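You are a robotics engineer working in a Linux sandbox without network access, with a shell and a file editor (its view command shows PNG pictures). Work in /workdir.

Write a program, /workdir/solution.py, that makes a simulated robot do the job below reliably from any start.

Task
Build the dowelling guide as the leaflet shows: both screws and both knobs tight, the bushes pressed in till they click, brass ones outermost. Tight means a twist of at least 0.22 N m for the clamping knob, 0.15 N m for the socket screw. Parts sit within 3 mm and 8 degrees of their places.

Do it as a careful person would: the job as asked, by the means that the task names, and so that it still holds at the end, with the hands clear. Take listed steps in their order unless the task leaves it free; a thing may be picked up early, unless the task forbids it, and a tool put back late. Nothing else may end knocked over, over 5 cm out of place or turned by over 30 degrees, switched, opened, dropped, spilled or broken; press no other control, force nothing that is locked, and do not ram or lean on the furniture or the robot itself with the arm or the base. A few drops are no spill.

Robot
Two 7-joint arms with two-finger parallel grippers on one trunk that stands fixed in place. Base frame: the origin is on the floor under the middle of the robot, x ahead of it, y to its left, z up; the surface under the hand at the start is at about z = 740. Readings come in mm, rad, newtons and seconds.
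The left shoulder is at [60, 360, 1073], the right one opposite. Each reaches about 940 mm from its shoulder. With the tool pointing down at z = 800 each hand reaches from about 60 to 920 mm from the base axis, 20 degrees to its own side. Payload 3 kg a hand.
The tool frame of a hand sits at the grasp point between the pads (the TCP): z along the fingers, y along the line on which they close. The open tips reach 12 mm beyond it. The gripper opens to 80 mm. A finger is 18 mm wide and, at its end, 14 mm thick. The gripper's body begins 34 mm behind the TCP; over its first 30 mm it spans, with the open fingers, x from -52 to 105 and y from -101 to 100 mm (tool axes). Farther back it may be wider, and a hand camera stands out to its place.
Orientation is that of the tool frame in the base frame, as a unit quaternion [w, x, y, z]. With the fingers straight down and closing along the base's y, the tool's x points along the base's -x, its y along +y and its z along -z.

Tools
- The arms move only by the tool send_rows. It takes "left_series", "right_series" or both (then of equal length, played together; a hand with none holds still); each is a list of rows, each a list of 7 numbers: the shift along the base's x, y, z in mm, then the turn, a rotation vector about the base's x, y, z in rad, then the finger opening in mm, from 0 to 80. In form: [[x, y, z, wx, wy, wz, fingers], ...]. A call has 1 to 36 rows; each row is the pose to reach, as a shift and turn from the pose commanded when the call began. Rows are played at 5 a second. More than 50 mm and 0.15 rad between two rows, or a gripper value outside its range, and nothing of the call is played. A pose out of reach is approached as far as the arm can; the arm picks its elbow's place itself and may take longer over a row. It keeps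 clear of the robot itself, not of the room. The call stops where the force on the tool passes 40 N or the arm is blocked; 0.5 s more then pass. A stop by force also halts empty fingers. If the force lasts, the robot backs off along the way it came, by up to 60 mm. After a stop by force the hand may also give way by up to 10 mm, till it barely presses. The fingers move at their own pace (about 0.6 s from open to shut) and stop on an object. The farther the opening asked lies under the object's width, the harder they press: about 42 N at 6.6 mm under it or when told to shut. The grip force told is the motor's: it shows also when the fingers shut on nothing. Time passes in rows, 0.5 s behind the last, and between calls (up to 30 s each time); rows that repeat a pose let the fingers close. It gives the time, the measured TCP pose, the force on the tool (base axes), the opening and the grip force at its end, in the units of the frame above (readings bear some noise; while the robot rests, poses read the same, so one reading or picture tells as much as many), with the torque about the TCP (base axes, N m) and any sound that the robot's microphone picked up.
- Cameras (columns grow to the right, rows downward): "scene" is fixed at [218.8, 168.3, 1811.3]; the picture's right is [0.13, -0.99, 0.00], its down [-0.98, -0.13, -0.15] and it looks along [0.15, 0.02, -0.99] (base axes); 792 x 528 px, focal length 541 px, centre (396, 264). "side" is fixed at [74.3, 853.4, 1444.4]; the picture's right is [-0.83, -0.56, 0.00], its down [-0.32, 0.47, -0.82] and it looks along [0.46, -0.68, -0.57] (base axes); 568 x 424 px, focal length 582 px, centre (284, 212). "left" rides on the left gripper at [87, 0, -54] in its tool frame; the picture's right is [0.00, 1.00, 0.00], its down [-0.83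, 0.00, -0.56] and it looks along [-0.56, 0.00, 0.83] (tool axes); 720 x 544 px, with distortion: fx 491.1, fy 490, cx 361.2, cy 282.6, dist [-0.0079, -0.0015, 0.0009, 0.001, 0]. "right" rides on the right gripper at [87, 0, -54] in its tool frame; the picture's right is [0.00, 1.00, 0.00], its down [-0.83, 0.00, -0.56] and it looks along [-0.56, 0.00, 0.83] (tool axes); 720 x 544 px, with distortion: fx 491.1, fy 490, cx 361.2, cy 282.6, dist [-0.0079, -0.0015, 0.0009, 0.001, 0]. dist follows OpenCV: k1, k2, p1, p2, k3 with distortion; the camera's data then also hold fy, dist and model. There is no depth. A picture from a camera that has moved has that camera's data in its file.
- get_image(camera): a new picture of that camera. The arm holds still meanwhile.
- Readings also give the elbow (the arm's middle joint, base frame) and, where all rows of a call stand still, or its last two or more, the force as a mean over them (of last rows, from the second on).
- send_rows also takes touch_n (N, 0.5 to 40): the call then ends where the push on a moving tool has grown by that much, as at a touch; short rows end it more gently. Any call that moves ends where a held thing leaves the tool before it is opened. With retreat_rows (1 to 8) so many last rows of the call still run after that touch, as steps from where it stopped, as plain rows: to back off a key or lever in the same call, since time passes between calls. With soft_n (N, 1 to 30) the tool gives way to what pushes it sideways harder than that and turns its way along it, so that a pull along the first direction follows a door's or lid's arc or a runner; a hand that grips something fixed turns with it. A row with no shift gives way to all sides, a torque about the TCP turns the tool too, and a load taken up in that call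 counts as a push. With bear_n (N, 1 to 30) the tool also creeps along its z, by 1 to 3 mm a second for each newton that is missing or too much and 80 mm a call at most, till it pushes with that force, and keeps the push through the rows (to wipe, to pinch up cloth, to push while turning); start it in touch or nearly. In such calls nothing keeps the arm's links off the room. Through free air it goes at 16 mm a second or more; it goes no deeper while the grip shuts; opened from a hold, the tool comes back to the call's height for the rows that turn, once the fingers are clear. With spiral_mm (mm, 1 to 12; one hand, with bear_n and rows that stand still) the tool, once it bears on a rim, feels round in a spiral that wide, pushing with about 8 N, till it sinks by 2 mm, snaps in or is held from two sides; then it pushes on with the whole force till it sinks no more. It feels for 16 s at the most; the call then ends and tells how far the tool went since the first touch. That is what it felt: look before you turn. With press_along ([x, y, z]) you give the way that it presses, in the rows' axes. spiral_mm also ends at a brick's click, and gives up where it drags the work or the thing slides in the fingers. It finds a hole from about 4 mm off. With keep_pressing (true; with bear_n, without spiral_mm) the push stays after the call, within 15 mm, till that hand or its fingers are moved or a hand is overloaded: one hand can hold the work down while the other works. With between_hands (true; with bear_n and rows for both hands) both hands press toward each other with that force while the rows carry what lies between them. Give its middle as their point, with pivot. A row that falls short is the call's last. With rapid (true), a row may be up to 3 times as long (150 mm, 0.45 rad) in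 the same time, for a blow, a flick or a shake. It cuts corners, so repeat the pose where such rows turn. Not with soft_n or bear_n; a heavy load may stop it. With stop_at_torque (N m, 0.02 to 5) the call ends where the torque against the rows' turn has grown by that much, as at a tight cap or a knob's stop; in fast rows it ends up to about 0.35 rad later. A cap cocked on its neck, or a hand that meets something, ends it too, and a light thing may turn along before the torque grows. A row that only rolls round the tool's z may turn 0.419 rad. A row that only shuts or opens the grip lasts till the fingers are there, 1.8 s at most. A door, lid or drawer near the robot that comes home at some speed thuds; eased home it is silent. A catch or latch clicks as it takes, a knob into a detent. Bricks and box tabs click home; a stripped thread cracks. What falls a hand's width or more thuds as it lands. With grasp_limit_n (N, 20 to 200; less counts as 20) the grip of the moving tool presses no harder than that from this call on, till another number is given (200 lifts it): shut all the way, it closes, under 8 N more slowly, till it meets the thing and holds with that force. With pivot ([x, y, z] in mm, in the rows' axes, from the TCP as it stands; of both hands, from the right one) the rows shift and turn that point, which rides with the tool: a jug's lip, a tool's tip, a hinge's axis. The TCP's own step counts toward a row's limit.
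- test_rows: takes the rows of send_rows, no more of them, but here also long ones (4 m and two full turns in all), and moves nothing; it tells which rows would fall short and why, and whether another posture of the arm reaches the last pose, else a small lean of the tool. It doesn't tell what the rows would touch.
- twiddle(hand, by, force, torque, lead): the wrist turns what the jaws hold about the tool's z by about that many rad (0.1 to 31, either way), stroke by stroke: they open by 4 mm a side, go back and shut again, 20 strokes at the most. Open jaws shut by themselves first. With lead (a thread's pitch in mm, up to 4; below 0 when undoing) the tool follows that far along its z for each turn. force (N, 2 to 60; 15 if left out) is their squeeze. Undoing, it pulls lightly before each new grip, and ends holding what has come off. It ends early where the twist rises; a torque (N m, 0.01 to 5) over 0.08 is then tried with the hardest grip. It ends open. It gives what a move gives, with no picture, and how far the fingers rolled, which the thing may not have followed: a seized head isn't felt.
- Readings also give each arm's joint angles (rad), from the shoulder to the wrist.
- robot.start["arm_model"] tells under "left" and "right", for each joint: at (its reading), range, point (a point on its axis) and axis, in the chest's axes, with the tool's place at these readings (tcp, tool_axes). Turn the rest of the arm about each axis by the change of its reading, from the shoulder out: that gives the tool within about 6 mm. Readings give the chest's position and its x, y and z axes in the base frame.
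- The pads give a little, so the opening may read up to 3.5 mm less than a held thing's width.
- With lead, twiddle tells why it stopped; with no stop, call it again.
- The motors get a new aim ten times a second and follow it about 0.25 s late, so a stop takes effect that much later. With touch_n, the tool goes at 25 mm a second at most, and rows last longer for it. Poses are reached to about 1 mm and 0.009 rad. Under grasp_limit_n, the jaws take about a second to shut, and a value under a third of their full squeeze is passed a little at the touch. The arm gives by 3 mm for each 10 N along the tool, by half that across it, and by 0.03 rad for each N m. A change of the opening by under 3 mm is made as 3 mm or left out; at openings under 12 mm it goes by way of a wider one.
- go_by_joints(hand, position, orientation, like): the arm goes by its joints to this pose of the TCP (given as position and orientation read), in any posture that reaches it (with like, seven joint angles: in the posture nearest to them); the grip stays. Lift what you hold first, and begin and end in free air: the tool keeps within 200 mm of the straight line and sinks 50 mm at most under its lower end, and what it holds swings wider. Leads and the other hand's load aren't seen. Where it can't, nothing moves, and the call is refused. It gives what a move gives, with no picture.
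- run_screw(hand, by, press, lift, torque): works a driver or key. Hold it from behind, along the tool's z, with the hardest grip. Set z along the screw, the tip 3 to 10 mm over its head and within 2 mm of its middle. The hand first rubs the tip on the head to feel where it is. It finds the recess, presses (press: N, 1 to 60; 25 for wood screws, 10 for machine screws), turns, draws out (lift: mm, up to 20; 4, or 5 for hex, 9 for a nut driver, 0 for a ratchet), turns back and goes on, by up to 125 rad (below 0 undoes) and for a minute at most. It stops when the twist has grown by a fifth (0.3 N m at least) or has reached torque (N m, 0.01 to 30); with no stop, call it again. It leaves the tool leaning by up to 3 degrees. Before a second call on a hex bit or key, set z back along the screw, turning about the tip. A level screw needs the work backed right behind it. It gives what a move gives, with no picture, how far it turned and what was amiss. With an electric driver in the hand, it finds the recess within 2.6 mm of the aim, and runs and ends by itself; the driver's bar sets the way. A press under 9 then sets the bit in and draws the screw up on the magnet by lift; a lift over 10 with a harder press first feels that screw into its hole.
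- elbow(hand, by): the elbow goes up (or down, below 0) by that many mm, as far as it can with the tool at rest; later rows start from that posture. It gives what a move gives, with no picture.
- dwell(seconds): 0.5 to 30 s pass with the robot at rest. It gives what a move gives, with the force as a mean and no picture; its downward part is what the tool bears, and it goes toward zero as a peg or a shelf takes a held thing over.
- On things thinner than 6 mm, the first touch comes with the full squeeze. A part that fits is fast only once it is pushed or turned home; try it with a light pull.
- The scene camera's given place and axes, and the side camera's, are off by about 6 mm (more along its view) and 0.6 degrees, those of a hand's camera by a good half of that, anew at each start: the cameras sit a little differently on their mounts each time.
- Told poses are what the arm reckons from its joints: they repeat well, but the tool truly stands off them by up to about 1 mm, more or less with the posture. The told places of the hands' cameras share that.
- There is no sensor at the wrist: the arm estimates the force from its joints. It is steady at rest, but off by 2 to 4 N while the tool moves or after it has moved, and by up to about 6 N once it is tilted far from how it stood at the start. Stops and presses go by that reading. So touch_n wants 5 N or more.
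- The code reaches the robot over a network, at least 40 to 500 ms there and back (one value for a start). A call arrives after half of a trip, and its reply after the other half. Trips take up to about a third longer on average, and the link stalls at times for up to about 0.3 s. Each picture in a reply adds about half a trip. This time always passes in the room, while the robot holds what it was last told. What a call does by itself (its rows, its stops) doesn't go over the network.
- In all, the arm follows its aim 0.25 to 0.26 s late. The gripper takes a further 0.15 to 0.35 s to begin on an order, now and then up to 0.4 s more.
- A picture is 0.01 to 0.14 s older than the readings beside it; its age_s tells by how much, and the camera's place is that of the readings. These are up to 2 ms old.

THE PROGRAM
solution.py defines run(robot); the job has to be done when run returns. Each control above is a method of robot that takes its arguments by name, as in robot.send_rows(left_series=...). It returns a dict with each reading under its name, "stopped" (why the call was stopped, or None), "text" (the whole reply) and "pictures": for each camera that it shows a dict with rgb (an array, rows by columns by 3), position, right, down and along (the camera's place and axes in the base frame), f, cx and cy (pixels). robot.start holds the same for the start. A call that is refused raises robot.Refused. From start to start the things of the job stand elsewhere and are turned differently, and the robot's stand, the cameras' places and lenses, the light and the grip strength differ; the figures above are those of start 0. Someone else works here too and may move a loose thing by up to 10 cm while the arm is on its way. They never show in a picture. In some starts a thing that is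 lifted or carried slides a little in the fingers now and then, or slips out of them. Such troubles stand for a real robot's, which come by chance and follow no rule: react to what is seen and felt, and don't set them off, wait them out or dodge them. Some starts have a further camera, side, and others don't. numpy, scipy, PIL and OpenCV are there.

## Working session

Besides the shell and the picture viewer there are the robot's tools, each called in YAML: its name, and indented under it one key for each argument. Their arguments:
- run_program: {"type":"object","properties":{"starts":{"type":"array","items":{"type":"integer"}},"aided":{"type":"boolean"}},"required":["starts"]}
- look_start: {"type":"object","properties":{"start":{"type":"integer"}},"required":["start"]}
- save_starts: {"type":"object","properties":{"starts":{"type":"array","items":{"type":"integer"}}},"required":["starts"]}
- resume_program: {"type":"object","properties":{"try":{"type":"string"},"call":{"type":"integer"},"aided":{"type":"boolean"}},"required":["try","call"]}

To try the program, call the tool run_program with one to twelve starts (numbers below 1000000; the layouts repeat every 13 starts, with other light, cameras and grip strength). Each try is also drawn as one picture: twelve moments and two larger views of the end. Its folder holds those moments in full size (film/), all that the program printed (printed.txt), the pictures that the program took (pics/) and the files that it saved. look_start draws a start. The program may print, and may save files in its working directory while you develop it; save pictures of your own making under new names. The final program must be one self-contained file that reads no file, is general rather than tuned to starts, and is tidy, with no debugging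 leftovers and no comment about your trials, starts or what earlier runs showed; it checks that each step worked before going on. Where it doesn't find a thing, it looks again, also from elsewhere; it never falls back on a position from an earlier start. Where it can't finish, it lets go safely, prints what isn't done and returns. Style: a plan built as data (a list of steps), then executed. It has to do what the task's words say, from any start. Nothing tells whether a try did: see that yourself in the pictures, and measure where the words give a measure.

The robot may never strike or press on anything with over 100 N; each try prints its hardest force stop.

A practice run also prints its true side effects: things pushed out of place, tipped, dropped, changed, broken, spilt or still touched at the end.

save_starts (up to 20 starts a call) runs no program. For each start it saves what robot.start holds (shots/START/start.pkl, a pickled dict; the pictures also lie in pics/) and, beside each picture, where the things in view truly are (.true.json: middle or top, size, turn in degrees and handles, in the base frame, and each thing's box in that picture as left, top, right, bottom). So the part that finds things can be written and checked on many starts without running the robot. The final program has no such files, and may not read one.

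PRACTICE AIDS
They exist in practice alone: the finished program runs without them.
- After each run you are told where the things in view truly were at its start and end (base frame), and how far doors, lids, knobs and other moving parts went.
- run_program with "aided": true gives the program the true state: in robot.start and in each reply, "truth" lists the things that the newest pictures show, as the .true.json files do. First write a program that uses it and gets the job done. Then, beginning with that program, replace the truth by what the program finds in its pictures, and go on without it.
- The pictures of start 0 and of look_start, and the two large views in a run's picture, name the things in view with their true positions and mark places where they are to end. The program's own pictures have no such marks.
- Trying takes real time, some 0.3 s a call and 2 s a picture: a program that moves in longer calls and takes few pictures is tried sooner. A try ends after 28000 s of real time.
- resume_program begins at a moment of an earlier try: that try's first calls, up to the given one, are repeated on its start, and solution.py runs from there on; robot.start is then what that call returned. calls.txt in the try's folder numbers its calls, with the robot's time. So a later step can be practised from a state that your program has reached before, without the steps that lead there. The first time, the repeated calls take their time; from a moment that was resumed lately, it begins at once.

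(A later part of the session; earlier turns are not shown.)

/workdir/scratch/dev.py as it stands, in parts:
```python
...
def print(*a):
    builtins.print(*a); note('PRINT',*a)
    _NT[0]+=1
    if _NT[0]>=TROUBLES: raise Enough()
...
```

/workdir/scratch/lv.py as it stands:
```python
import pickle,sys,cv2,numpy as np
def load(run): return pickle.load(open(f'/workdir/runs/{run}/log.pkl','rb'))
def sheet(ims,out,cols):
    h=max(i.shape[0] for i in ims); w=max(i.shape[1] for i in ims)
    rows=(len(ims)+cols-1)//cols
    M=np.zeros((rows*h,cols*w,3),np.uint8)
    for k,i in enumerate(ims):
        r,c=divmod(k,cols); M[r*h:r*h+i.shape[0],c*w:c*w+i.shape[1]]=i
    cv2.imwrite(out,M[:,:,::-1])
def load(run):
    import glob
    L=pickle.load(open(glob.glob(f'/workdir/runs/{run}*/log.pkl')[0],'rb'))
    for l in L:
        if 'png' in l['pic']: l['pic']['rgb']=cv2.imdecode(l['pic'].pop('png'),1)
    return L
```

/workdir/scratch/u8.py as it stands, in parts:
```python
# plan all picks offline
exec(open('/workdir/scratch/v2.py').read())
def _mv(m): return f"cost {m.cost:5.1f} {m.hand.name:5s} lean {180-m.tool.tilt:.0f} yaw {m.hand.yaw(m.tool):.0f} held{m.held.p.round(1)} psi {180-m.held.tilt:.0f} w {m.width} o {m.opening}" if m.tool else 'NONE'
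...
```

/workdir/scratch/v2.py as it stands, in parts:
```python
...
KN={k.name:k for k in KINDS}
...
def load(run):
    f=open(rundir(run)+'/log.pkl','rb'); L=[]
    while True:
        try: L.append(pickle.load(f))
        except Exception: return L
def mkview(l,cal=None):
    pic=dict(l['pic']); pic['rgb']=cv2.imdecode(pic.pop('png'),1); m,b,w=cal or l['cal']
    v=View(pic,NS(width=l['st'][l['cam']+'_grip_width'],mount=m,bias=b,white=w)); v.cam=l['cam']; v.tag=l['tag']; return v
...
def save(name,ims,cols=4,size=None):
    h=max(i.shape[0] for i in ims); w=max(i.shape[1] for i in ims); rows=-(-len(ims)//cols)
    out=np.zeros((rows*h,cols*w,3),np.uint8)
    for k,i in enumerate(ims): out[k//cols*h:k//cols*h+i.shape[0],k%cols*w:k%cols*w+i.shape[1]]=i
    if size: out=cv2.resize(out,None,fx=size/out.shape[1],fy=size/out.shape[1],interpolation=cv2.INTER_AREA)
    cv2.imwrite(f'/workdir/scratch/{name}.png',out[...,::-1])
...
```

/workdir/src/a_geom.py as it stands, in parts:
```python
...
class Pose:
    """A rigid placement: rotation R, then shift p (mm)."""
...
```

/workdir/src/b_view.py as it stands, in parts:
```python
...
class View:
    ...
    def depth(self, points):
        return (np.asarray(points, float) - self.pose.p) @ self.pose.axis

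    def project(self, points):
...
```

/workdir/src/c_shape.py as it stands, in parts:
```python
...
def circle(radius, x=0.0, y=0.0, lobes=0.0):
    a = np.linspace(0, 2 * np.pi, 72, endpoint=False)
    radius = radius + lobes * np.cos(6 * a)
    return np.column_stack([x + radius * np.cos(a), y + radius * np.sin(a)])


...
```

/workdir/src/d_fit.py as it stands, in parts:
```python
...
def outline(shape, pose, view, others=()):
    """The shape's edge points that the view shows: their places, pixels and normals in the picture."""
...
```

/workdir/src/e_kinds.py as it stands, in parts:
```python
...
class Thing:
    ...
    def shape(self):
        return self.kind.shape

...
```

```bash
cd /workdir; cut -c1-260 runs/008_start0/printed.txt | grep -v "truth dowelling\|627.0" | head -40; echo; cut -c1-260 runs/007_start0/printed.txt | grep -v "truth" | tail -40; ls runs/023_start38/pics | tail -30 | tr '\n' ' '
```

```text
   #1 196.0 dwell l {'seconds': 0.5} p[507.8, 161.3, 806.7] F[-0.7, -0.3, -0.9] T[0.0, -0.03, 0.0] w19.8/0.1 
   #1 196.0 dwell r {'seconds': 0.5} p[399.9, -330.2, 999.6] F[-0.2, -1.2, 0.1] T[0.04, -0.04, -0.1] w29.8/0.1 
start yaw -122.1 p [507.8 161.3 806.7] Tz [0.0, -0.03, 0.0] F [-0.7 -0.3 -0.9] w 19.8 screw [507.0, 161.0, 785.0] 102.0 base [480.0, 115.0, 788.0] -90.0
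open yaw -20.3 p [507.5 160.6 805.4] Tz [0.02, 0.09, -0.02] F [ 0.4 -1.  -1.3] w 19.8 screw [507.0, 161.0, 785.0] 102.0 base [480.0, 115.0, 788.0] -90.0
shut yaw -20.3 p [507.6 160.8 805.4] Tz [0.0, 0.13, -0.09] F [-0.1  0.4 -0.7] w 12.2 screw [507.0, 161.0, 785.0] 102.0 base [480.0, 114.0, 788.0] -90.0
turn yaw -23.0 p [507.6 160.8 805.4] Tz [-0.19, 0.13, 0.11] F [ 1.   0.6 -0.8] w 12.2 screw [507.0, 161.0, 785.0] 102.0 base [480.0, 114.0, 788.0] -90.0
turn yaw -25.9 p [507.6 160.8 805.4] Tz [-0.11, 0.07, 0.05] F [-0.8 -0.1 -0.2] w 12.2 screw [507.0, 161.0, 785.0] 102.0 base [480.0, 114.0, 788.0] -90.0
turn yaw -29.0 p [507.6 160.8 805.4] Tz [0.05, 0.25, -0.12] F [-0.1 -0.2 -0.4] w 12.0 screw [507.0, 161.0, 785.0] 102.0 base [480.0, 114.0, 788.0] -90.0
turn yaw -32.2 p [507.6 160.8 805.5] Tz [-0.02, 0.12, -0.05] F [ 0.   0.5 -1. ] w 11.8 screw [507.0, 161.0, 785.0] 102.0 base [480.0, 114.0, 788.0] -90.0
turn yaw -35.3 p [507.6 160.7 805.5] Tz [-0.17, -0.05, 0.0] F [-1.   1.4 -1.1] w 11.8 screw [507.0, 161.0, 785.0] 102.0 base [480.0, 114.0, 788.0] -90.0
turn yaw -37.9 p [507.6 160.7 805.5] Tz [-0.16, 0.13, -0.02] F [-0.5  0.  -0.7] w 11.7 screw [507.0, 161.0, 785.0] 102.0 base [480.0, 114.0, 788.0] -90.0
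turn yaw -41.2 p [507.6 160.7 805.5] Tz [-0.07, 0.2, 0.11] F [ 1.4  0.9 -0.6] w 11.5 screw [507.0, 161.0, 785.0] 102.0 base [480.0, 114.0, 788.0] -90.0
turn yaw -44.0 p [507.6 160.8 805.5] Tz [-0.14, -0.02, 0.02] F [-0.9  0.8  0. ] w 11.4 screw [507.0, 161.0, 785.0] 101.0 base [480.0, 114.0, 788.0] -90.0
open yaw -44.0 p [507.6 160.8 805.5] Tz [-0.14, -0.02, -0.03] F [-0.9  0.5 -0.5] w 22.4 screw [507.0, 161.0, 785.0] 101.0 base [480.0, 114.0, 788.0] -90.0
   #27 218.0 send_ro r  p[582.2, -75.2, 939.8] F[-1.2, -0.3, -0.6] T[0.01, -0.31, -0.02] w33.8/0.1 
   #28 pic 12 right 
   #29 220.3 send_ro r  p[582.3, -74.9, 860.1] F[-1.3, -1.3, 0.7] T[0.17, -0.31, 0.04] w33.8/0.1 
   #30 221.5 send_ro r  p[582.4, -74.9, 860.2] F[-1.2, -1.3, 0.8] T[0.16, -0.32, 0.05] w16.0/41.4 
   #31 223.2 send_ro r  p[581.8, -75.2, 929.6] F[0.8, -1.3, -1.8] T[0.19, 0.11, -0.24] w16.0/41.8 
   #32 pic 13 right 
      truth t-handle hex key [581.0, -75.0, 880.0] yaw -90.0 tilt 0 [824.0, 936.0] 
   #33 224.4 send_ro l  p[419.5, 399.8, 979.7] F[0.1, -1.1, -0.5] T[0.17, 0.04, -0.05] w22.4/0.0 
   #34 226.8 send_ro r  p[507.2, 161.2, 912.5] F[-0.2, -1.7, 0.7] T[0.24, -0.05, -0.08] w16.0/41.7 
   #35 pic 14 right 
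      truth t-handle hex key [507.0, 161.0, 863.0] yaw -90.0 tilt 0 [807.0, 919.0] 
   #36 247.0 run_scr r {'by': 3, 'press': 10, 'lift': 5, 'torque': 0.3} p[508.2, 160.4, 902.0] F[0.1, -0.6, 1.5] T[0.05, -0.12, 0.06] w16.0/42.0 ['turned: 0.087', 'stopped: the twist has grown']
   #37 pic 15 right 
      truth socket screw [507.0, 161.0, 785.0] yaw 88.0 tilt 0 [769.0, 801.0] 
      truth t-handle hex key [508.0, 160.0, 852.0] yaw -122.0 tilt 0 [796.0, 908.0] 
   #38 271.3 run_scr r {'by': 3, 'press': 10, 'lift': 5, 'torque': 0.5} p[508.6, 160.8, 901.8] F[0.3, -0.8, 2.0] T[0.04, 0.08, -0.04] w16.0/42.6 ['turned: 0.087', 'stopped: the twist has grown']
   #39 pic 16 right 
      truth socket screw [507.0, 161.0, 785.0] yaw 76.0 tilt 0 [769.0, 801.0] 
      truth t-handle hex key [508.0, 161.0, 852.0] yaw -134.0 tilt 0 [796.0, 908.0] 

   #1 38.1 dwell l {'seconds': 0.5} p[449.2, 34.8, 925.0] F[-0.4, 0.9, 0.0] T[0.03, 0.06, -0.04] w29.8/0.1 
   #1 38.1 dwell r {'seconds': 0.5} p[449.5, 0.4, 900.0] F[-1.9, -2.7, -0.5] T[0.27, -0.15, -0.28] w4.8/42.0 
   #2 39.7 send_ro l  p[450.5, 31.2, 926.9] F[0.3, 0.3, 0.2] T[-0.04, 0.16, -0.11] w23.8/0.1 
   #3 41.1 send_ro l  p[450.4, 21.7, 915.0] F[0.0, 0.4, -0.3] T[-0.16, 0.17, 0.1] w23.8/0.2 
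   #4 pic 0 left 
   #5 42.5 send_ro l  p[450.2, 21.7, 915.1] F[-1.4, 0.6, -0.5] T[-0.12, 0.17, 0.09] w11.8/42.6 
   #6 pic 1 left 
   #7 44.0 send_ro r  p[449.7, 0.2, 900.0] F[-1.3, -2.7, -0.8] T[0.33, -0.13, -0.1] w29.8/0.1 
   #8 45.2 send_ro r  p[448.9, -42.0, 941.8] F[-0.9, -2.2, -1.8] T[0.46, 0.05, -0.1] w29.8/0.0 
   #9 pic 2 left 
   #10 47.7 send_ro r  p[399.9, -330.2, 999.7] F[0.2, -0.1, -0.7] T[-0.03, 0.06, 0.0] w29.8/0.1 
   #11 49.9 send_ro l  p[509.3, 160.6, 844.5] F[0.1, 0.0, -0.1] T[-0.16, 0.14, -0.02] w11.8/42.2 
   #12 pic 3 left 
   #13 51.2 send_ro l  p[509.4, 160.6, 832.4] F[0.1, 0.1, 0.4] T[-0.05, 0.06, -0.01] w11.8/42.1 
   #14 pic 4 left 
   #15 54.0 send_ro l {'touch_n': 6} p[509.5, 160.5, 810.8] F[1.2, 0.0, -1.6] T[-0.1, 0.21, 0.07] w11.8/42.0 ["stopped in row 9 (left hand): the force on the tool changed by as much as was asked; the commanded pose now lies on the row's line, as far along as t
   #16 pic 5 left 
   #17 116.5 twiddle l {'by': 20, 'force': 15, 'torque': 0.25, 'lead': 1.25} p[508.4, 160.9, 807.3] F[-0.5, 1.1, 0.0] T[-0.27, 0.02, -0.07] w21.0/0.2 ['fingers rolled: 18.5', 'strokes: 7']
   #18 pic 6 left 
['stopped', 'text', 't', 'left_position', 'left_orientation', 'left_force', 'left_mean force', 'left_torque', 'left_grip_width', 'left_finger_force', 'left_joint angles', 'left_elbow', 'right_position', 'right_orientation', 'right_force', 'right_mean force', '
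   #19 194.7 twiddle l {'by': 20, 'force': 15, 'torque': 0.25, 'lead': 1.25} p[507.8, 161.3, 806.7] F[-0.4, -0.2, -0.6] T[-0.01, -0.02, 0.0] w19.8/0.1 ['fingers rolled: 13.282', 'strokes: 8', 'stopped: it turns too hard, or the strokes slip, at about 0.20 N m'
   #20 pic 7 left 
['stopped', 'text', 't', 'left_position', 'left_orientation', 'left_force', 'left_mean force', 'left_torque', 'left_grip_width', 'left_finger_force', 'left_joint angles', 'left_elbow', 'right_position', 'right_orientation', 'right_force', 'right_mean force', '
   #21 263.5 twiddle l {'by': 20, 'force': 15, 'torque': 0.25, 'lead': 1.25} p[506.7, 161.3, 810.4] F[1.2, 0.4, -0.1] T[-0.08, 0.23, -0.04] w21.0/0.0 ['fingers rolled: 17.977', 'strokes: 7']
   #22 pic 8 left 
['stopped', 'text', 't', 'left_position', 'left_orientation', 'left_force', 'left_mean force', 'left_torque', 'left_grip_width', 'left_finger_force', 'left_joint angles', 'left_elbow', 'right_position', 'right_orientation', 'right_force', 'right_mean force', '
310_left.json 310_left.png 312_left.json 312_left.png 314_left.json 314_left.png 316_left.json 316_left.png 318_left.json 318_left.png 320_left.json 320_left.png 322_left.json 322_left.png 324_left.json 324_left.png 327_right.json 327_right.png 332_right.json 332_right.png 335_right.json 335_right.png 337_right.json 337_right.png 342_right.json 342_right.png 344_right.json 344_right.png 346_right.json 346_right.png 
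```

```bash
cd /workdir; cat > scratch/tr.sh <<'E'
#!/bin/bash
# usage: tr.sh run from to [width]   (trace between two call numbers, condensed)
awk -v a=$2 -v b=$3 '/^   #/{n=substr($1,2)+0} n>=a && n<=b' /workdir/runs/$1*/trace.txt | sed -E "s/\[\"stopped in row ([0-9]+) \([a-z]+ hand\): the force on the tool changed by as much.*/TOUCH row \1/; s/ moved \[0\. 0\. 0\.\]//; s/ +cpu 0\.[0-9]$//; s/\{'touch_n': ([0-9]+)\}/t\1/; s/ send / /; s/socket screw/screw/" | cut -c1-${4:-200}
E
chmod +x scratch/tr.sh; for s in 26 29 30 31 34 38; do echo == $s; grep -n -B7 PRINT runs/023_start$s/trace.txt | sed -E "s/ moved \[0\. 0\. 0\.\]//; s/ +cpu 0\.[0-9]$//; s/socket screw/screw/g" | cut -c1-330 | head -28; done
```

```text
== 26
180-refit True screw [ 331.2 -100.6  757.1] yaw 28.8 tilt 81.7 err[-0.8 -0.6  0.1] yaw -105.0 tilt 82 moved [-0.4 -0.  -0. ] [1.17]
181-   #122 230.0 send r 3  p[326.6, -103.5, 796.8] F[-0.3, -0.6, -0.2] T0.16 w19.9 
182-   #123 232.2 send r 8 {'touch_n': 7} p[326.9, -102.3, 766.6] F[0.7, -0.1, -1.8] T0.03 w19.9 
183-   #124 233.5 send r 1  p[326.9, -102.3, 766.7] F[0.7, -0.2, -1.6] T0.03 w4.8 
184-   #125 235.6 send r 7  p[327.1, -102.0, 816.4] F[-0.9, -2.7, 0.1] T0.07 w4.8 
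185-   #126 pic 47 right pick
186-refit_load RAISED [0.0, 0.28, 0.0, 0.17]
187:PRINT set a screw in the bar: the screw does not sit in the fingers as it should
--
259-refit True screw [359.8 -64.7 757.1] yaw 91.3 tilt 82.6 err[-0.2 -0.7  0.1] yaw -28.0 tilt 82 moved [-0.  -0.2  0. ] [1.22]
260-   #174 321.5 send r 3  p[359.8, -71.3, 796.3] F[-0.3, 0.8, -0.4] T0.16 w19.8 
261-   #175 323.8 send r 8 {'touch_n': 7} p[359.7, -71.4, 765.3] F[1.3, -0.7, -0.9] T0.16 w19.8 
262-   #176 325.3 send r 1  p[359.6, -71.4, 765.3] F[1.3, -0.7, -1.0] T0.17 w5.0 
263-   #177 327.4 send r 7  p[359.1, -71.7, 815.1] F[0.6, -1.3, -0.8] T0.26 w5.0 
264-   #178 pic 68 right pick
265-refit_load RAISED [0.0, 0.0, 0.0, 0.26]
266:PRINT set a screw in the bar: the screw does not sit in the fingers as it should
--
338-refit True screw [360.  -64.6 756.7] yaw 87.6 tilt 81.9 err[ 0.  -0.6 -0.3] yaw -27.0 tilt 82 moved [ 0.2 -0.1  0. ] [1.17]
339-   #226 415.4 send r 3  p[359.4, -68.9, 795.4] F[0.2, 0.0, 1.9] T0.21 w19.9 
340-   #227 417.7 send r 8 {'touch_n': 7} p[360.4, -69.3, 765.4] F[-0.8, -1.7, -0.6] T0.15 w19.9 
341-   #228 418.9 send r 1  p[360.2, -69.3, 765.4] F[-0.9, -1.7, -0.6] T0.15 w5.0 
342-   #229 421.0 send r 7  p[359.6, -69.1, 815.2] F[1.3, -1.0, -1.6] T0.16 w5.0 
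343-   #230 pic 89 right pick
344-refit_load RAISED [0.0, 0.34, 0.0, 0.24]
345:PRINT set a screw in the bar: the screw does not sit in the fingers as it should
== 29
131-plan_put NONE
132-   #91 169.2 send l 36  p[494.6, 47.9, 930.5] F[2.2, 1.9, -3.0] T0.11 w5.1 
133-   #92 172.4 send l 12  p[447.0, 14.4, 949.7] F[2.1, 1.7, -1.6] T0.07 w5.1 
134-   #93 pic 38 left hand_over
135-refit_load screw [444.8   4.3 939.7] yaw -87.5 tilt 69.4 err[-0.2 -0.7 -1.3] yaw -35.0 tilt 64 grasp [-4.  -0.5 13.7] rot 128.8  [0.82]
136-   #94 177.3 send r 35  p[364.2, -282.7, 1001.0] F[0.7, -0.5, -1.5] T-0.05 w22.6 ['right hand out of reach, approached as far as the arm can: row 20 (row 20: joint 4 at its end (1 is at the shoulder); short by 8.0 mm and 0.087 rad)']
137-hand_over RAISED [0.82]
138:PRINT set a screw in the bar: the right hand did not get to its place: out of reach
139-   #95 182.2 send r 21  p[359.5, -469.8, 1000.0] F[0.7, 0.6, -2.2] T-0.11 w22.6 
140-   #96 189.3 send l 36  p[383.5, -60.0, 893.5] F[0.8, -0.7, -0.7] T0.09 w5.1 ['left hand out of reach, approached as far as the arm can: row 32 (row 32: the arm would meet the other arm; short by 3.0 mm and 0.087 rad)']
141-set_aside RAISED []
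142:PRINT set a screw in the bar: the left hand did not get to its place: out of reach
143-   #97 190.4 send l 18  p[383.8, -59.7, 893.5] F[0.9, -0.7, -0.7] T0.06 w5.1 ['left hand out of reach, approached as far as the arm can: row 1 (row 1: the arm would meet the other arm; short by 3.0 mm and 0.105 rad)']
144-set_aside RAISED []
145:PRINT set a screw in the bar: the left hand did not get to its place: out of reach
== 30
152-refit True screw [ 632.4 -128.7  756.9] yaw 145.1 tilt 82.3 err[ 0.4  0.3 -0.1] yaw -62.0 tilt 82 moved [ 0.1 -0.3 -0. ] [1.14]
153-   #107 237.1 send r 3  p[639.1, -127.5, 795.4] F[-2.0, -0.2, 1.3] T0.15 w24.5 
154-   #108 239.3 send r 7 {'touch_n': 7} p[639.8, -129.1, 765.4] F[-0.9, 1.8, 1.2] T0.17 w24.5 
155-   #109 240.8 send r 1  p[639.9, -129.2, 765.4] F[-0.9, 1.8, 1.2] T0.16 w4.9 
156-   #110 243.0 send r 7  p[640.4, -128.9, 815.2] F[-1.2, 0.5, 0.8] T0.1 w4.9 
157-   #111 pic 42 right pick
158-refit_load RAISED [0.43, 0.18, 0.27, 0.25]
159:PRINT set a screw in the bar: the screw does not sit in the fingers as it should
--
439-set_aside
440-plan_pick cost 44.1 left p[ 423.3 -262.3  765.5] lean 2 yaw -150 held[-9.1  0.  13.2] psi 83 w 8 o 20  cpu 3.9
441-   #296 672.8 send r 4  p[415.2, -267.2, 876.6] F[-1.0, 2.4, 0.1] T-0.13 w24.5 
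442-   #297 678.8 send r 22  p[416.9, -263.2, 869.6] F[-2.2, 1.7, 2.2] T0.15 w30.4 
443-   #298 pic 112 right close_views
444-   #299 681.4 send r 15  p[418.2, -262.6, 871.5] F[-0.9, 1.0, 0.0] T0.0 w30.4 ['right hand out of reach, approached as far as the arm can: row 6 (row 6: joint 5, 6 at its end (1 is at the shoulder); short by 2.0 mm and 0.122 rad)']
445-inspect RAISED []
446:PRINT set a screw in the bar: the right hand did not get to its place: out of reach
447-   #300 682.6 send r 18  p[413.5, -281.2, 884.2] F[-1.8, 2.2, 0.7] T0.1 w30.4 ['right hand out of reach, approached as far as the arm can: row 2 (row 2: joint 5, 6 at its end (1 is at the shoulder); short by 7.0 mm and 0.07 rad)']
448-survey RAISED []
449:PRINT set a screw in the bar: the right hand did not get to its place: out of reach
== 31
93-   #65 pic 30 left aim_at
94-refit_load stop bar [558.3  64.6 860.9] yaw -179.2 tilt 1.1 err[ 0.3 -0.4 -3.1] yaw -89.0 tilt 1 grasp [-0.4  0.1 11.5] rot 2.0  [1.23]
95-refit True base [530.9  64.9 788. ] yaw 0.2 tilt 0.0 err[-0.1 -0.1 -0. ] yaw -90.0 tilt 0 moved [ 0.4 -0.  -0. ] [0.9]
96-   #66 116.3 send l 9  p[559.0, 66.8, 803.8] F[0.0, -1.3, -0.1] T0.0 w21.8 
97-   #67 pic 31 left aim_at
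98-refit_load stop bar [559.1  65.5 794.3] yaw 179.9 tilt 2.2 err[ 0.1 -0.5 -0.7] yaw -90.0 tilt 2 grasp [-0.2  0.4  9.5] rot 0.4  [1.26]
99-refit False base [530.9  64.9 788. ] yaw 0.2 tilt 0.0 err[-0.1 -0.1 -0. ] yaw -90.0 tilt 0 [0.58, 0.48]
100:PRINT lay the stop bar in the recess: the base is no longer where it was
--
271-   #179 324.5 send l 18  p[562.1, 4.9, 903.9] F[0.2, -0.8, 1.0] T-0.05 w29.9 
272-   #180 pic 68 left close_views
273-   #181 328.5 send l 15  p[559.3, -0.6, 904.6] F[1.7, -1.0, 1.5] T-0.02 w29.9 
274-   #182 pic 69 left close_views
275-   #183 332.6 send l 15  p[554.2, 3.4, 904.1] F[1.2, -0.4, 1.4] T-0.1 w29.9 
276-   #184 pic 70 left close_views
277-inspect True screw [558.8  18.1 790.1] yaw 128.7 tilt 4.4 err[ 0.8 -0.9 -0.9] yaw -91.0 tilt 0 moved [ 0.7 15.3 -0.9] [0.0, 0.06, 0.35, 0.93, 1.01, 1.08] cpu 1.6
278:PRINT set a screw in the bar: the screw does not sit in its place
--
384-refit True screw [380.8 229.7 756.7] yaw 117.6 tilt 81.1 err[-0.2  0.7 -0.3] yaw 2.0 tilt 82 moved [-0.   0.5  0. ] [1.12]
385-   #251 456.6 send r 3  p[383.0, 224.1, 794.9] F[0.0, 0.8, 0.1] T0.09 w20.8 
386-   #252 458.6 send r 7 {'touch_n': 7} p[382.2, 225.3, 765.1] F[1.0, -1.3, 0.5] T-0.07 w20.8 
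387-   #253 459.9 send r 1  p[382.2, 225.3, 765.2] F[1.0, -1.3, 0.5] T-0.1 w4.9 
388-   #254 462.0 send r 7  p[382.7, 225.4, 814.6] F[-1.3, 1.1, -1.5] T0.01 w4.9 
389-   #255 pic 99 right pick
390-refit_load RAISED [0.0, 0.14, 0.0, 0.26]
391:PRINT set a screw in the bar: the screw does not sit in the fingers as it should
== 34
142-   #98 218.5 send r 10  p[443.4, -32.4, 967.0] F[1.6, -2.8, -0.6] T-0.02 w22.9 
143-   #99 221.0 send r 7 {'touch_n': 7} p[442.0, -14.0, 946.9] F[1.9, -5.4, 2.4] T0.0 w22.9 
144-   #100 222.6 send r 1  p[441.7, -14.9, 945.0] F[0.7, -6.8, -2.6] T0.05 w0.0 
145-   #101 223.9 send r 1  p[443.7, -14.8, 944.7] F[5.8, -6.7, -3.6] T0.0 w22.3 
146-   #102 227.3 send r 12  p[449.5, -114.3, 1056.5] F[1.1, -1.6, -1.5] T-0.17 w22.9 
147-   #103 228.6 send r 2  p[451.1, -115.5, 1055.1] F[0.1, -0.9, -1.8] T-0.2 w22.9 
148-hand_over RAISED [0.14, 0.39, 0.0, 0.64]
149:PRINT set a screw in the bar: the fingers shut to 0.0 mm on the screw
--
274-refit True screw [ 450.9 -292.6  757.1] yaw -69.5 tilt 82.0 err[-0.1  0.4  0.1] yaw 159.0 tilt 82 moved [ 0.   0.3 -0. ] [1.13]
275-   #184 402.4 send r 3  p[450.1, -289.3, 795.5] F[0.5, -1.2, 0.5] T0.27 w19.5 
276-   #185 404.8 send r 7 {'touch_n': 7} p[450.8, -289.0, 766.1] F[0.3, -0.2, 0.9] T0.18 w19.5 
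277-   #186 406.4 send r 1  p[450.9, -289.0, 766.2] F[0.4, -0.2, 0.8] T0.16 w5.0 
278-   #187 408.9 send r 7  p[450.9, -289.0, 816.1] F[-0.6, -1.0, -2.5] T0.06 w5.0 
279-   #188 pic 72 right pick
280-refit_load RAISED [0.0, 0.4, 0.0, 0.33]
281:PRINT set a screw in the bar: the screw does not sit in the fingers as it should
--
353-refit True screw [ 456.  -265.4  756.9] yaw 62.6 tilt 82.5 err[-0.  -0.4 -0.1] yaw -57.0 tilt 82 moved [ 0.1 -0.2  0. ] [1.17]
354-   #236 507.9 send r 3  p[455.2, -269.1, 795.4] F[1.3, -0.7, 1.2] T0.09 w19.8 
355-   #237 510.2 send r 7 {'touch_n': 7} p[454.9, -269.0, 766.1] F[0.3, -1.3, 1.0] T0.05 w19.8 
356-   #238 511.8 send r 1  p[454.9, -269.2, 766.0] F[0.5, -0.8, 0.9] T0.01 w5.0 
357-   #239 514.1 send r 7  p[454.7, -269.5, 815.8] F[0.3, -1.6, -2.9] T0.09 w5.0 
358-   #240 pic 93 right pick
359-refit_load RAISED [0.0, 0.13, 0.0, 0.09]
360:PRINT set a screw in the bar: the screw does not sit in the fingers as it should
== 38
192-   #130 260.0 send r 19  p[359.2, -469.9, 999.6] F[-1.7, -0.8, -0.8] T-0.1 w17.8 
193-   #131 pic 49 left hand_over
194-refit_load screw [440.2  -0.4 943.2] yaw 93.9 tilt 57.6 err[ 1.2  0.6 -2.8] yaw -87.0 tilt 53 grasp [-0.5  3.3 20.1] rot 1.1  [0.49, 0.54, 0.4, 0.31]
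195-hand_over cost 0.5 left p[442.   14.8 956.2] lean 57 yaw -1 held[ 0.   0.  32.2] psi 0 w 13 o 23  [0.78, 0.44, 0.49, 0.54, 0.4, 0.31]
196-plan_put cost 4.5 left p[ 604.1 -129.9  812.1] lean 1 yaw -75 held[-3.3  0.9 36.1] psi 1 w 13 o 25
197-plan_put cost 4.5 left p[ 604.1 -129.9  812.1] lean 1 yaw -75 held[-3.3  0.9 36.1] psi 1 w 13 o 25
198-   #132 264.5 send l 18  p[578.5, -105.2, 900.3] F[0.0, -0.4, 2.1] T-0.15 w11.7 ['left hand out of reach, approached as far as the arm can: row 15 (row 15: joint 1 at its end (1 is at the shoulder); short by 12.0 mm and 0.087 rad)']
199:PRINT set a screw in the bar: the left hand did not get to its place: out of reach
--
389-refit True stop bar [608.4 -84.4 784. ] yaw 0.2 tilt 0.0 err[-0.6 -0.4 -0. ] yaw -90.0 tilt 0 moved [ 0. -0. -0.] [1.39]
390-   #234 671.7 send r 2  p[607.5, -37.5, 923.0] F[-0.8, -1.5, -1.4] T-0.19 w15.5 
391-   #235 734.7 run_ r 0 {'by': 45, 'press': 10, 'lift': 5, 'torque': 0.45} p[607.7, -36.1, 912.7] F[-0.7, -1.3, -0.2] T-0.13 w15.5 ['turned: 0.0', 'stopped: the bit has found no recess']
392-   #236 736.8 send r 6  p[607.6, -36.7, 937.3] F[-0.5, -1.5, -3.6] T-0.2 w15.5 
393-   #237 pic 88 right drive
394-refit True base [580.9 -84.2 788. ] yaw 0.1 tilt 0.0 err[-0.1 -0.2 -0. ] yaw -90.0 tilt 0 moved [ 0.3  0.2 -0. ] [0.81]
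395-refit True stop bar [608.7 -84.  784. ] yaw 0.1 tilt 0.0 err[-0.3 -0.  -0. ] yaw -90.0 tilt 0 moved [-0.1  0.3  0. ] [1.38]
396:PRINT tighten a screw: the screw does not go tight
```

```bash
cd /workdir; cat > scratch/sh.py <<'E'
# usage: sh.py run:pic[:kind] ...  overlay of the held (or named) thing as known when the picture was taken
exec(open('/workdir/scratch/v2.py').read())
ims=[]; LL={}
for arg in sys.argv[1:]:
    run,k,*kind=arg.split(':'); L=LL.setdefault(run,None) or load(run); LL[run]=L; l=L[int(k)]; v=mkview(l)
    if kind and kind[0]=='all':
        im=v.rgb.copy()
        for n,p,R,s,h in l['world']:
            for q in outline(KN[n].shape,Pose(p,R),v)[1]: cv2.circle(im,(int(round(q[0]*16)),int(round(q[1]*16))),10,(0,255,0),-1,cv2.LINE_AA,4)
        ims.append(im); continue
    c=[(n,Pose(p,R)) for n,p,R,s,h in l['world'] if (kind[0] in n if kind else h)]
    n,pose=min(c,key=lambda c:np.linalg.norm(c[1].p-v.tool.p))
    mid=pose(KN[n].shape.middle); r=int(1.5*KN[n].shape.radius*v.focal[0]/v.depth(mid)); q=v.project(mid).astype(int)
    pad=np.pad(v.rgb,((r,r),(r,r),(0,0))); q=np.clip(q,0,(v.width,v.height)); S=400/(2*r)
    im=cv2.resize(pad[q[1]:q[1]+2*r,q[0]:q[0]+2*r],(400,400),interpolation=cv2.INTER_CUBIC)
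    im=(255*(im/255.)**0.7).astype(np.uint8)
    for u in (outline(KN[n].shape,pose,v)[1]-q+r+0.5)*S-0.5: cv2.circle(im,(int(round(u[0]*16)),int(round(u[1]*16))),14,(0,255,0),-1,cv2.LINE_AA,4)
    cv2.putText(im,arg[-12:],(4,14),0,0.5,(255,0,0)); ims.append(im)
save('o',ims,cols=2 if ims[0].shape[0]>400 else min(4,len(ims)))
E
python3 scratch/sh.py 023_start26:47 023_start26:68 023_start30:42 023_start31:99 023_start34:72 023_start34:93 023_start38:48 023_start38:49
```

```text
(no output)
```

View /workdir/scratch/o.png

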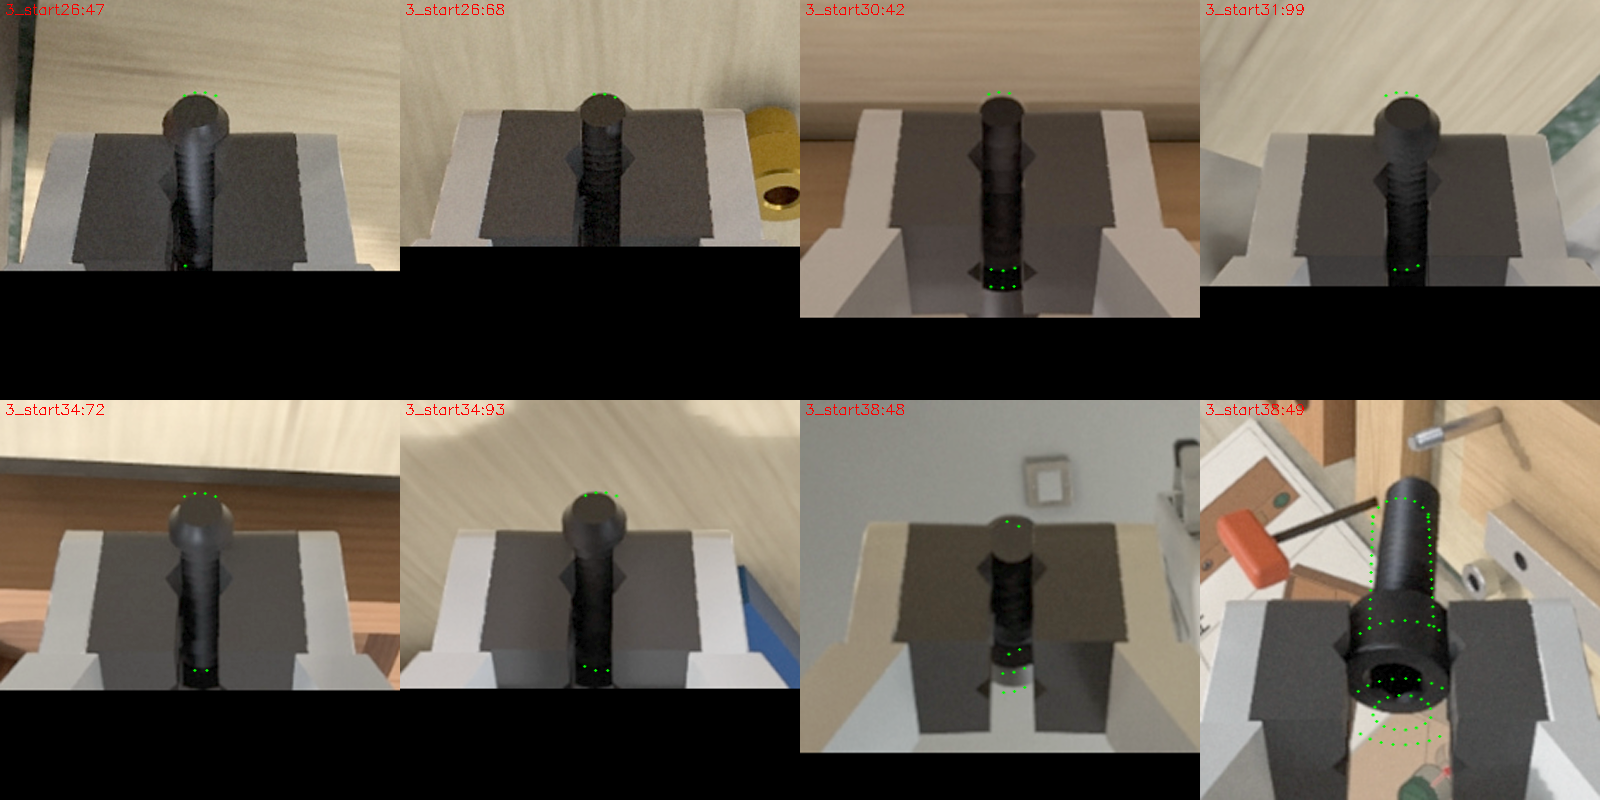

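```bash
cd /workdir; python3 -c "
import pickle,numpy as np
np.set_printoptions(suppress=True,precision=3,linewidth=200)
s=pickle.load(open('shots/0/start.pkl','rb'))
for h in ('left','right'):
    m=s['arm_model'][h]
    for k,v in m.items(): print(h,k,np.array(v).tolist())
print([k for k in s])
"; scratch/tr.sh 023_start29 74 97 | grep -v pic; scratch/tr.sh 023_start30 112 300 150 | grep -E "plan_pick|set_aside|inspect|hand_over|plan_put"
```

```text
left at [-0.17104, -0.26721, 0.02129, 2.35654, 0.00611, 1.05208, -0.15324]
left range [[-2.86234, 2.86234], [-1.72788, 1.72788], [-2.86234, 2.86234], [0.10472, 3.03687], [-2.86234, 2.86234], [-0.57596, 3.12414], [-3.64774, 2.07694]]
left point [[60.0, 360.0, 0.0], [60.0, 360.0, 0.0], [-22.2, 345.8, 304.8], [56.5, 357.6, 326.6], [426.6, 414.4, 207.9], [426.6, 414.4, 207.9], [513.5, 427.9, 100.9]]
left axis [[0.0, 0.0, -1.0], [-0.1702, 0.9854, 0.0], [0.2601, 0.0449, -0.9645], [-0.15, 0.9887, 0.0056], [-0.8582, -0.133, 0.4957], [-0.153, 0.9882, 0.0003], [0.0001, -0.0003, 1.0]]
left slides [False, False, False, False, False, False, False]
left tcp [513.5, 428.0, 0.9]
left tool_axes [[-1.0, -0.0003, 0.0001], [-0.0003, 1.0, 0.0003], [-0.0001, 0.0003, -1.0]]
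right at [0.60336, 0.01082, 0.08343, 2.06699, -0.00122, 1.0643, 0.68766]
right range [[-2.86234, 2.86234], [-1.72788, 1.72788], [-2.86234, 2.86234], [0.10472, 3.03687], [-2.86234, 2.86234], [-0.57596, 3.12414], [-3.64774, 2.07694]]
right point [[60.0, -360.0, 0.0], [60.0, -360.0, 0.0], [62.8, -358.1, 316.0], [126.6, -305.8, 315.1], [417.1, -67.4, 200.8], [417.1, -67.4, 200.8], [485.1, -11.6, 93.8]]
right axis [[0.0, 0.0, 1.0], [-0.5674, 0.8234, 0.0], [0.0088, 0.0061, 0.9999], [-0.6341, 0.7732, 0.0009], [0.6758, 0.5547, -0.4854], [-0.6346, 0.7729, -0.0002], [-0.0002, -0.0004, -1.0]]
right slides [False, False, False, False, False, False, False]
right tcp [485.1, -11.6, -6.2]
right tool_axes [[-1.0, 0.0002, 0.0002], [0.0002, 1.0, -0.0004], [-0.0002, -0.0004, -1.0]]
['stopped', 'text', 't', 'left_position', 'left_orientation', 'left_force', 'left_torque', 'left_grip_width', 'left_finger_force', 'left_joint angles', 'left_elbow', 'right_position', 'right_orientation', 'right_force', 'right_torque', 'right_grip_width', 'right_finger_force', 'right_joint angles', 'right_elbow', 'chest position', 'chest axes', 'pictures', 'arm_model']
   #74 130.5 l 3  p[509.1, 116.6, 867.8] F[0.2, -0.7, 0.1] T0.0 w34.7 
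   #75 134.9 l 19  p[647.8, 147.6, 858.3] F[-0.7, 0.5, -0.2] T-0.03 w29.6 
   #77 136.1 l 2  p[647.5, 147.5, 867.7] F[-0.2, 1.6, 1.0] T-0.14 w29.6 
   #78 139.9 l 16  p[645.6, 141.6, 858.7] F[-0.3, 1.1, 1.3] T0.09 w29.6 
   #80 141.1 l 2  p[646.4, 142.3, 867.3] F[-0.6, 0.5, 0.4] T-0.05 w29.6 
   #81 144.9 l 16  p[639.0, 144.2, 858.5] F[-0.3, 0.4, -0.3] T-0.01 w29.6 
inspect True screw [643.3 145.1 745. ] yaw -52.8 tilt 82.0 err[0.3 0.1 0. ] yaw 52.0 tilt 82 moved [-0.2 -0.3  0. ] [1.1]
   #83 148.9 l 2  p[639.7, 143.6, 875.8] F[-1.7, 1.3, -0.3] T-0.16 w29.6 
   #84 153.9 l 20  p[615.9, 158.1, 789.9] F[0.8, -0.5, -1.8] T0.04 w16.8 
refit True screw [643.1 145.2 745. ] yaw -52.9 tilt 81.8 err[0.1 0.2 0. ] yaw 52.0 tilt 82 moved [-0.2  0.1 -0. ] [0.74, 0.75]
   #86 155.3 l 3  p[623.7, 155.8, 780.6] F[0.3, -0.7, -0.1] T0.13 w16.8 
   #87 157.3 l 7 t7 p[639.2, 147.3, 757.4] F[0.0, -0.6, -1.4] T0.21 w16.8 
   #88 158.5 l 1  p[639.2, 147.3, 757.6] F[0.2, -0.8, -1.3] T0.14 w5.1 
   #89 160.4 l 7  p[639.6, 147.5, 807.9] F[1.0, -0.9, -3.0] T0.07 w5.1 
refit_load screw [644.4 145.5 794.5] yaw -4.3 tilt 83.0 err[ 0.4  0.5 -1.5] yaw 57.0 tilt 85 grasp [-4.1 -0.2 13.9] rot 121.3  [0.95]
plan_put NONE
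   #91 169.2 l 36  p[494.6, 47.9, 930.5] F[2.2, 1.9, -3.0] T0.11 w5.1 
   #92 172.4 l 12  p[447.0, 14.4, 949.7] F[2.1, 1.7, -1.6] T0.07 w5.1 
refit_load screw [444.8   4.3 939.7] yaw -87.5 tilt 69.4 err[-0.2 -0.7 -1.3] yaw -35.0 tilt 64 grasp [-4.  -0.5 13.7] rot 128.8  [0.82]
   #94 177.3 r 35  p[364.2, -282.7, 1001.0] F[0.7, -0.5, -1.5] T-0.05 w22.6 ['right hand out of reach, approached as far as the arm can: row 20 (row 20: joint 4 at its end (1 is at the shoulder); shor
hand_over RAISED [0.82]
PRINT set a screw in the bar: the right hand did not get to its place: out of reach
   #95 182.2 r 21  p[359.5, -469.8, 1000.0] F[0.7, 0.6, -2.2] T-0.11 w22.6 
   #96 189.3 l 36  p[383.5, -60.0, 893.5] F[0.8, -0.7, -0.7] T0.09 w5.1 ['left hand out of reach, approached as far as the arm can: row 32 (row 32: the arm would meet the other arm; short by 3.0 mm an
set_aside RAISED []
PRINT set a screw in the bar: the left hand did not get to its place: out of reach
   #97 190.4 l 18  p[383.8, -59.7, 893.5] F[0.9, -0.7, -0.7] T0.06 w5.1 ['left hand out of reach, approached as far as the arm can: row 1 (row 1: the arm would meet the other arm; short by 3.0 mm and 
set_aside RAISED []
PRINT set a screw in the bar: the left hand did not get to its place: out of reach
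ENOUGH
set_aside
plan_pick NONE  cpu 2.4
plan_pick cost 41.2 right p[ 418.2 -252.3  765.9] lean 2 yaw 62 held[-10.    0.   13.3] psi 83 w 8 o 20  cpu 1.7
inspect True screw [ 420.2 -248.7  756.8] yaw 49.4 tilt 81.9 err[ 0.2  0.3 -0.2] yaw 159.0 tilt 82 moved [ 0.  -0.1  0.4] [1.02]
plan_pick NONE  cpu 2.2
plan_pick cost 41.2 right p[ 417.9 -252.1  766.3] lean 2 yaw 61 held[-10.    0.   13.3] psi 83 w 8 o 20  cpu 1.7
plan_put NONE
   #165 pic 64 right hand_over
   #173 pic 65 left hand_over
hand_over cost 4.1 left p[440.5  11.2 956.1] lean 41 yaw -91 held[ 0.   0.  37.2] psi 0 w 13 o 23  [0.71, 0.12, 0.49, 0.1, 1.06]
plan_put cost 2.8 left p[558.4 -38.6 814.5] lean 1 yaw -119 held[-0.8 -0.2 38.5] psi 1 w 12 o 24
plan_put cost 2.8 left p[558.4 -38.6 814.5] lean 1 yaw -119 held[-0.8 -0.2 38.5] psi 1 w 12 o 24
plan_pick NONE  cpu 2.2
inspect True screw [ 541.7 -230.2  757.1] yaw -135.4 tilt 82.5 err[-0.3  0.8  0.1] yaw -30.0 tilt 82 moved [ 0.  -0.1  0.4] [1.04]
plan_pick NONE  cpu 2.1
plan_pick NONE  cpu 2.2
inspect True screw [ 538.  -227.2  757.4] yaw -167.2 tilt 82.2 err[-0.   0.8  0.4] yaw 96.0 tilt 82 moved [ 0.  -0.1  0.9] [1.01]
plan_pick NONE  cpu 2.2
plan_pick cost 104.9 right p[ 526.6 -222.3  770.7] lean 23 yaw 46 held[-12.7  -3.4  24.1] psi 60 w 13 o 22  cpu 2.4
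inspect True screw [ 532.8 -219.7  756.8] yaw -127.4 tilt 82.2 err[-0.2  0.3 -0.2] yaw 128.0 tilt 82 moved [ 0.1 -0.   0.1] [1.0]
plan_pick cost 102.0 right p[ 527.8 -223.3  771. ] lean 22 yaw 40 held[-13.2   0.   24.1] psi 60 w 13 o 18  cpu 2.5
plan_put NONE
set_aside
plan_pick cost 44.1 left p[ 423.3 -262.3  765.5] lean 2 yaw -150 held[-9.1  0.  13.2] psi 83 w 8 o 20  cpu 3.9
inspect RAISED []
```

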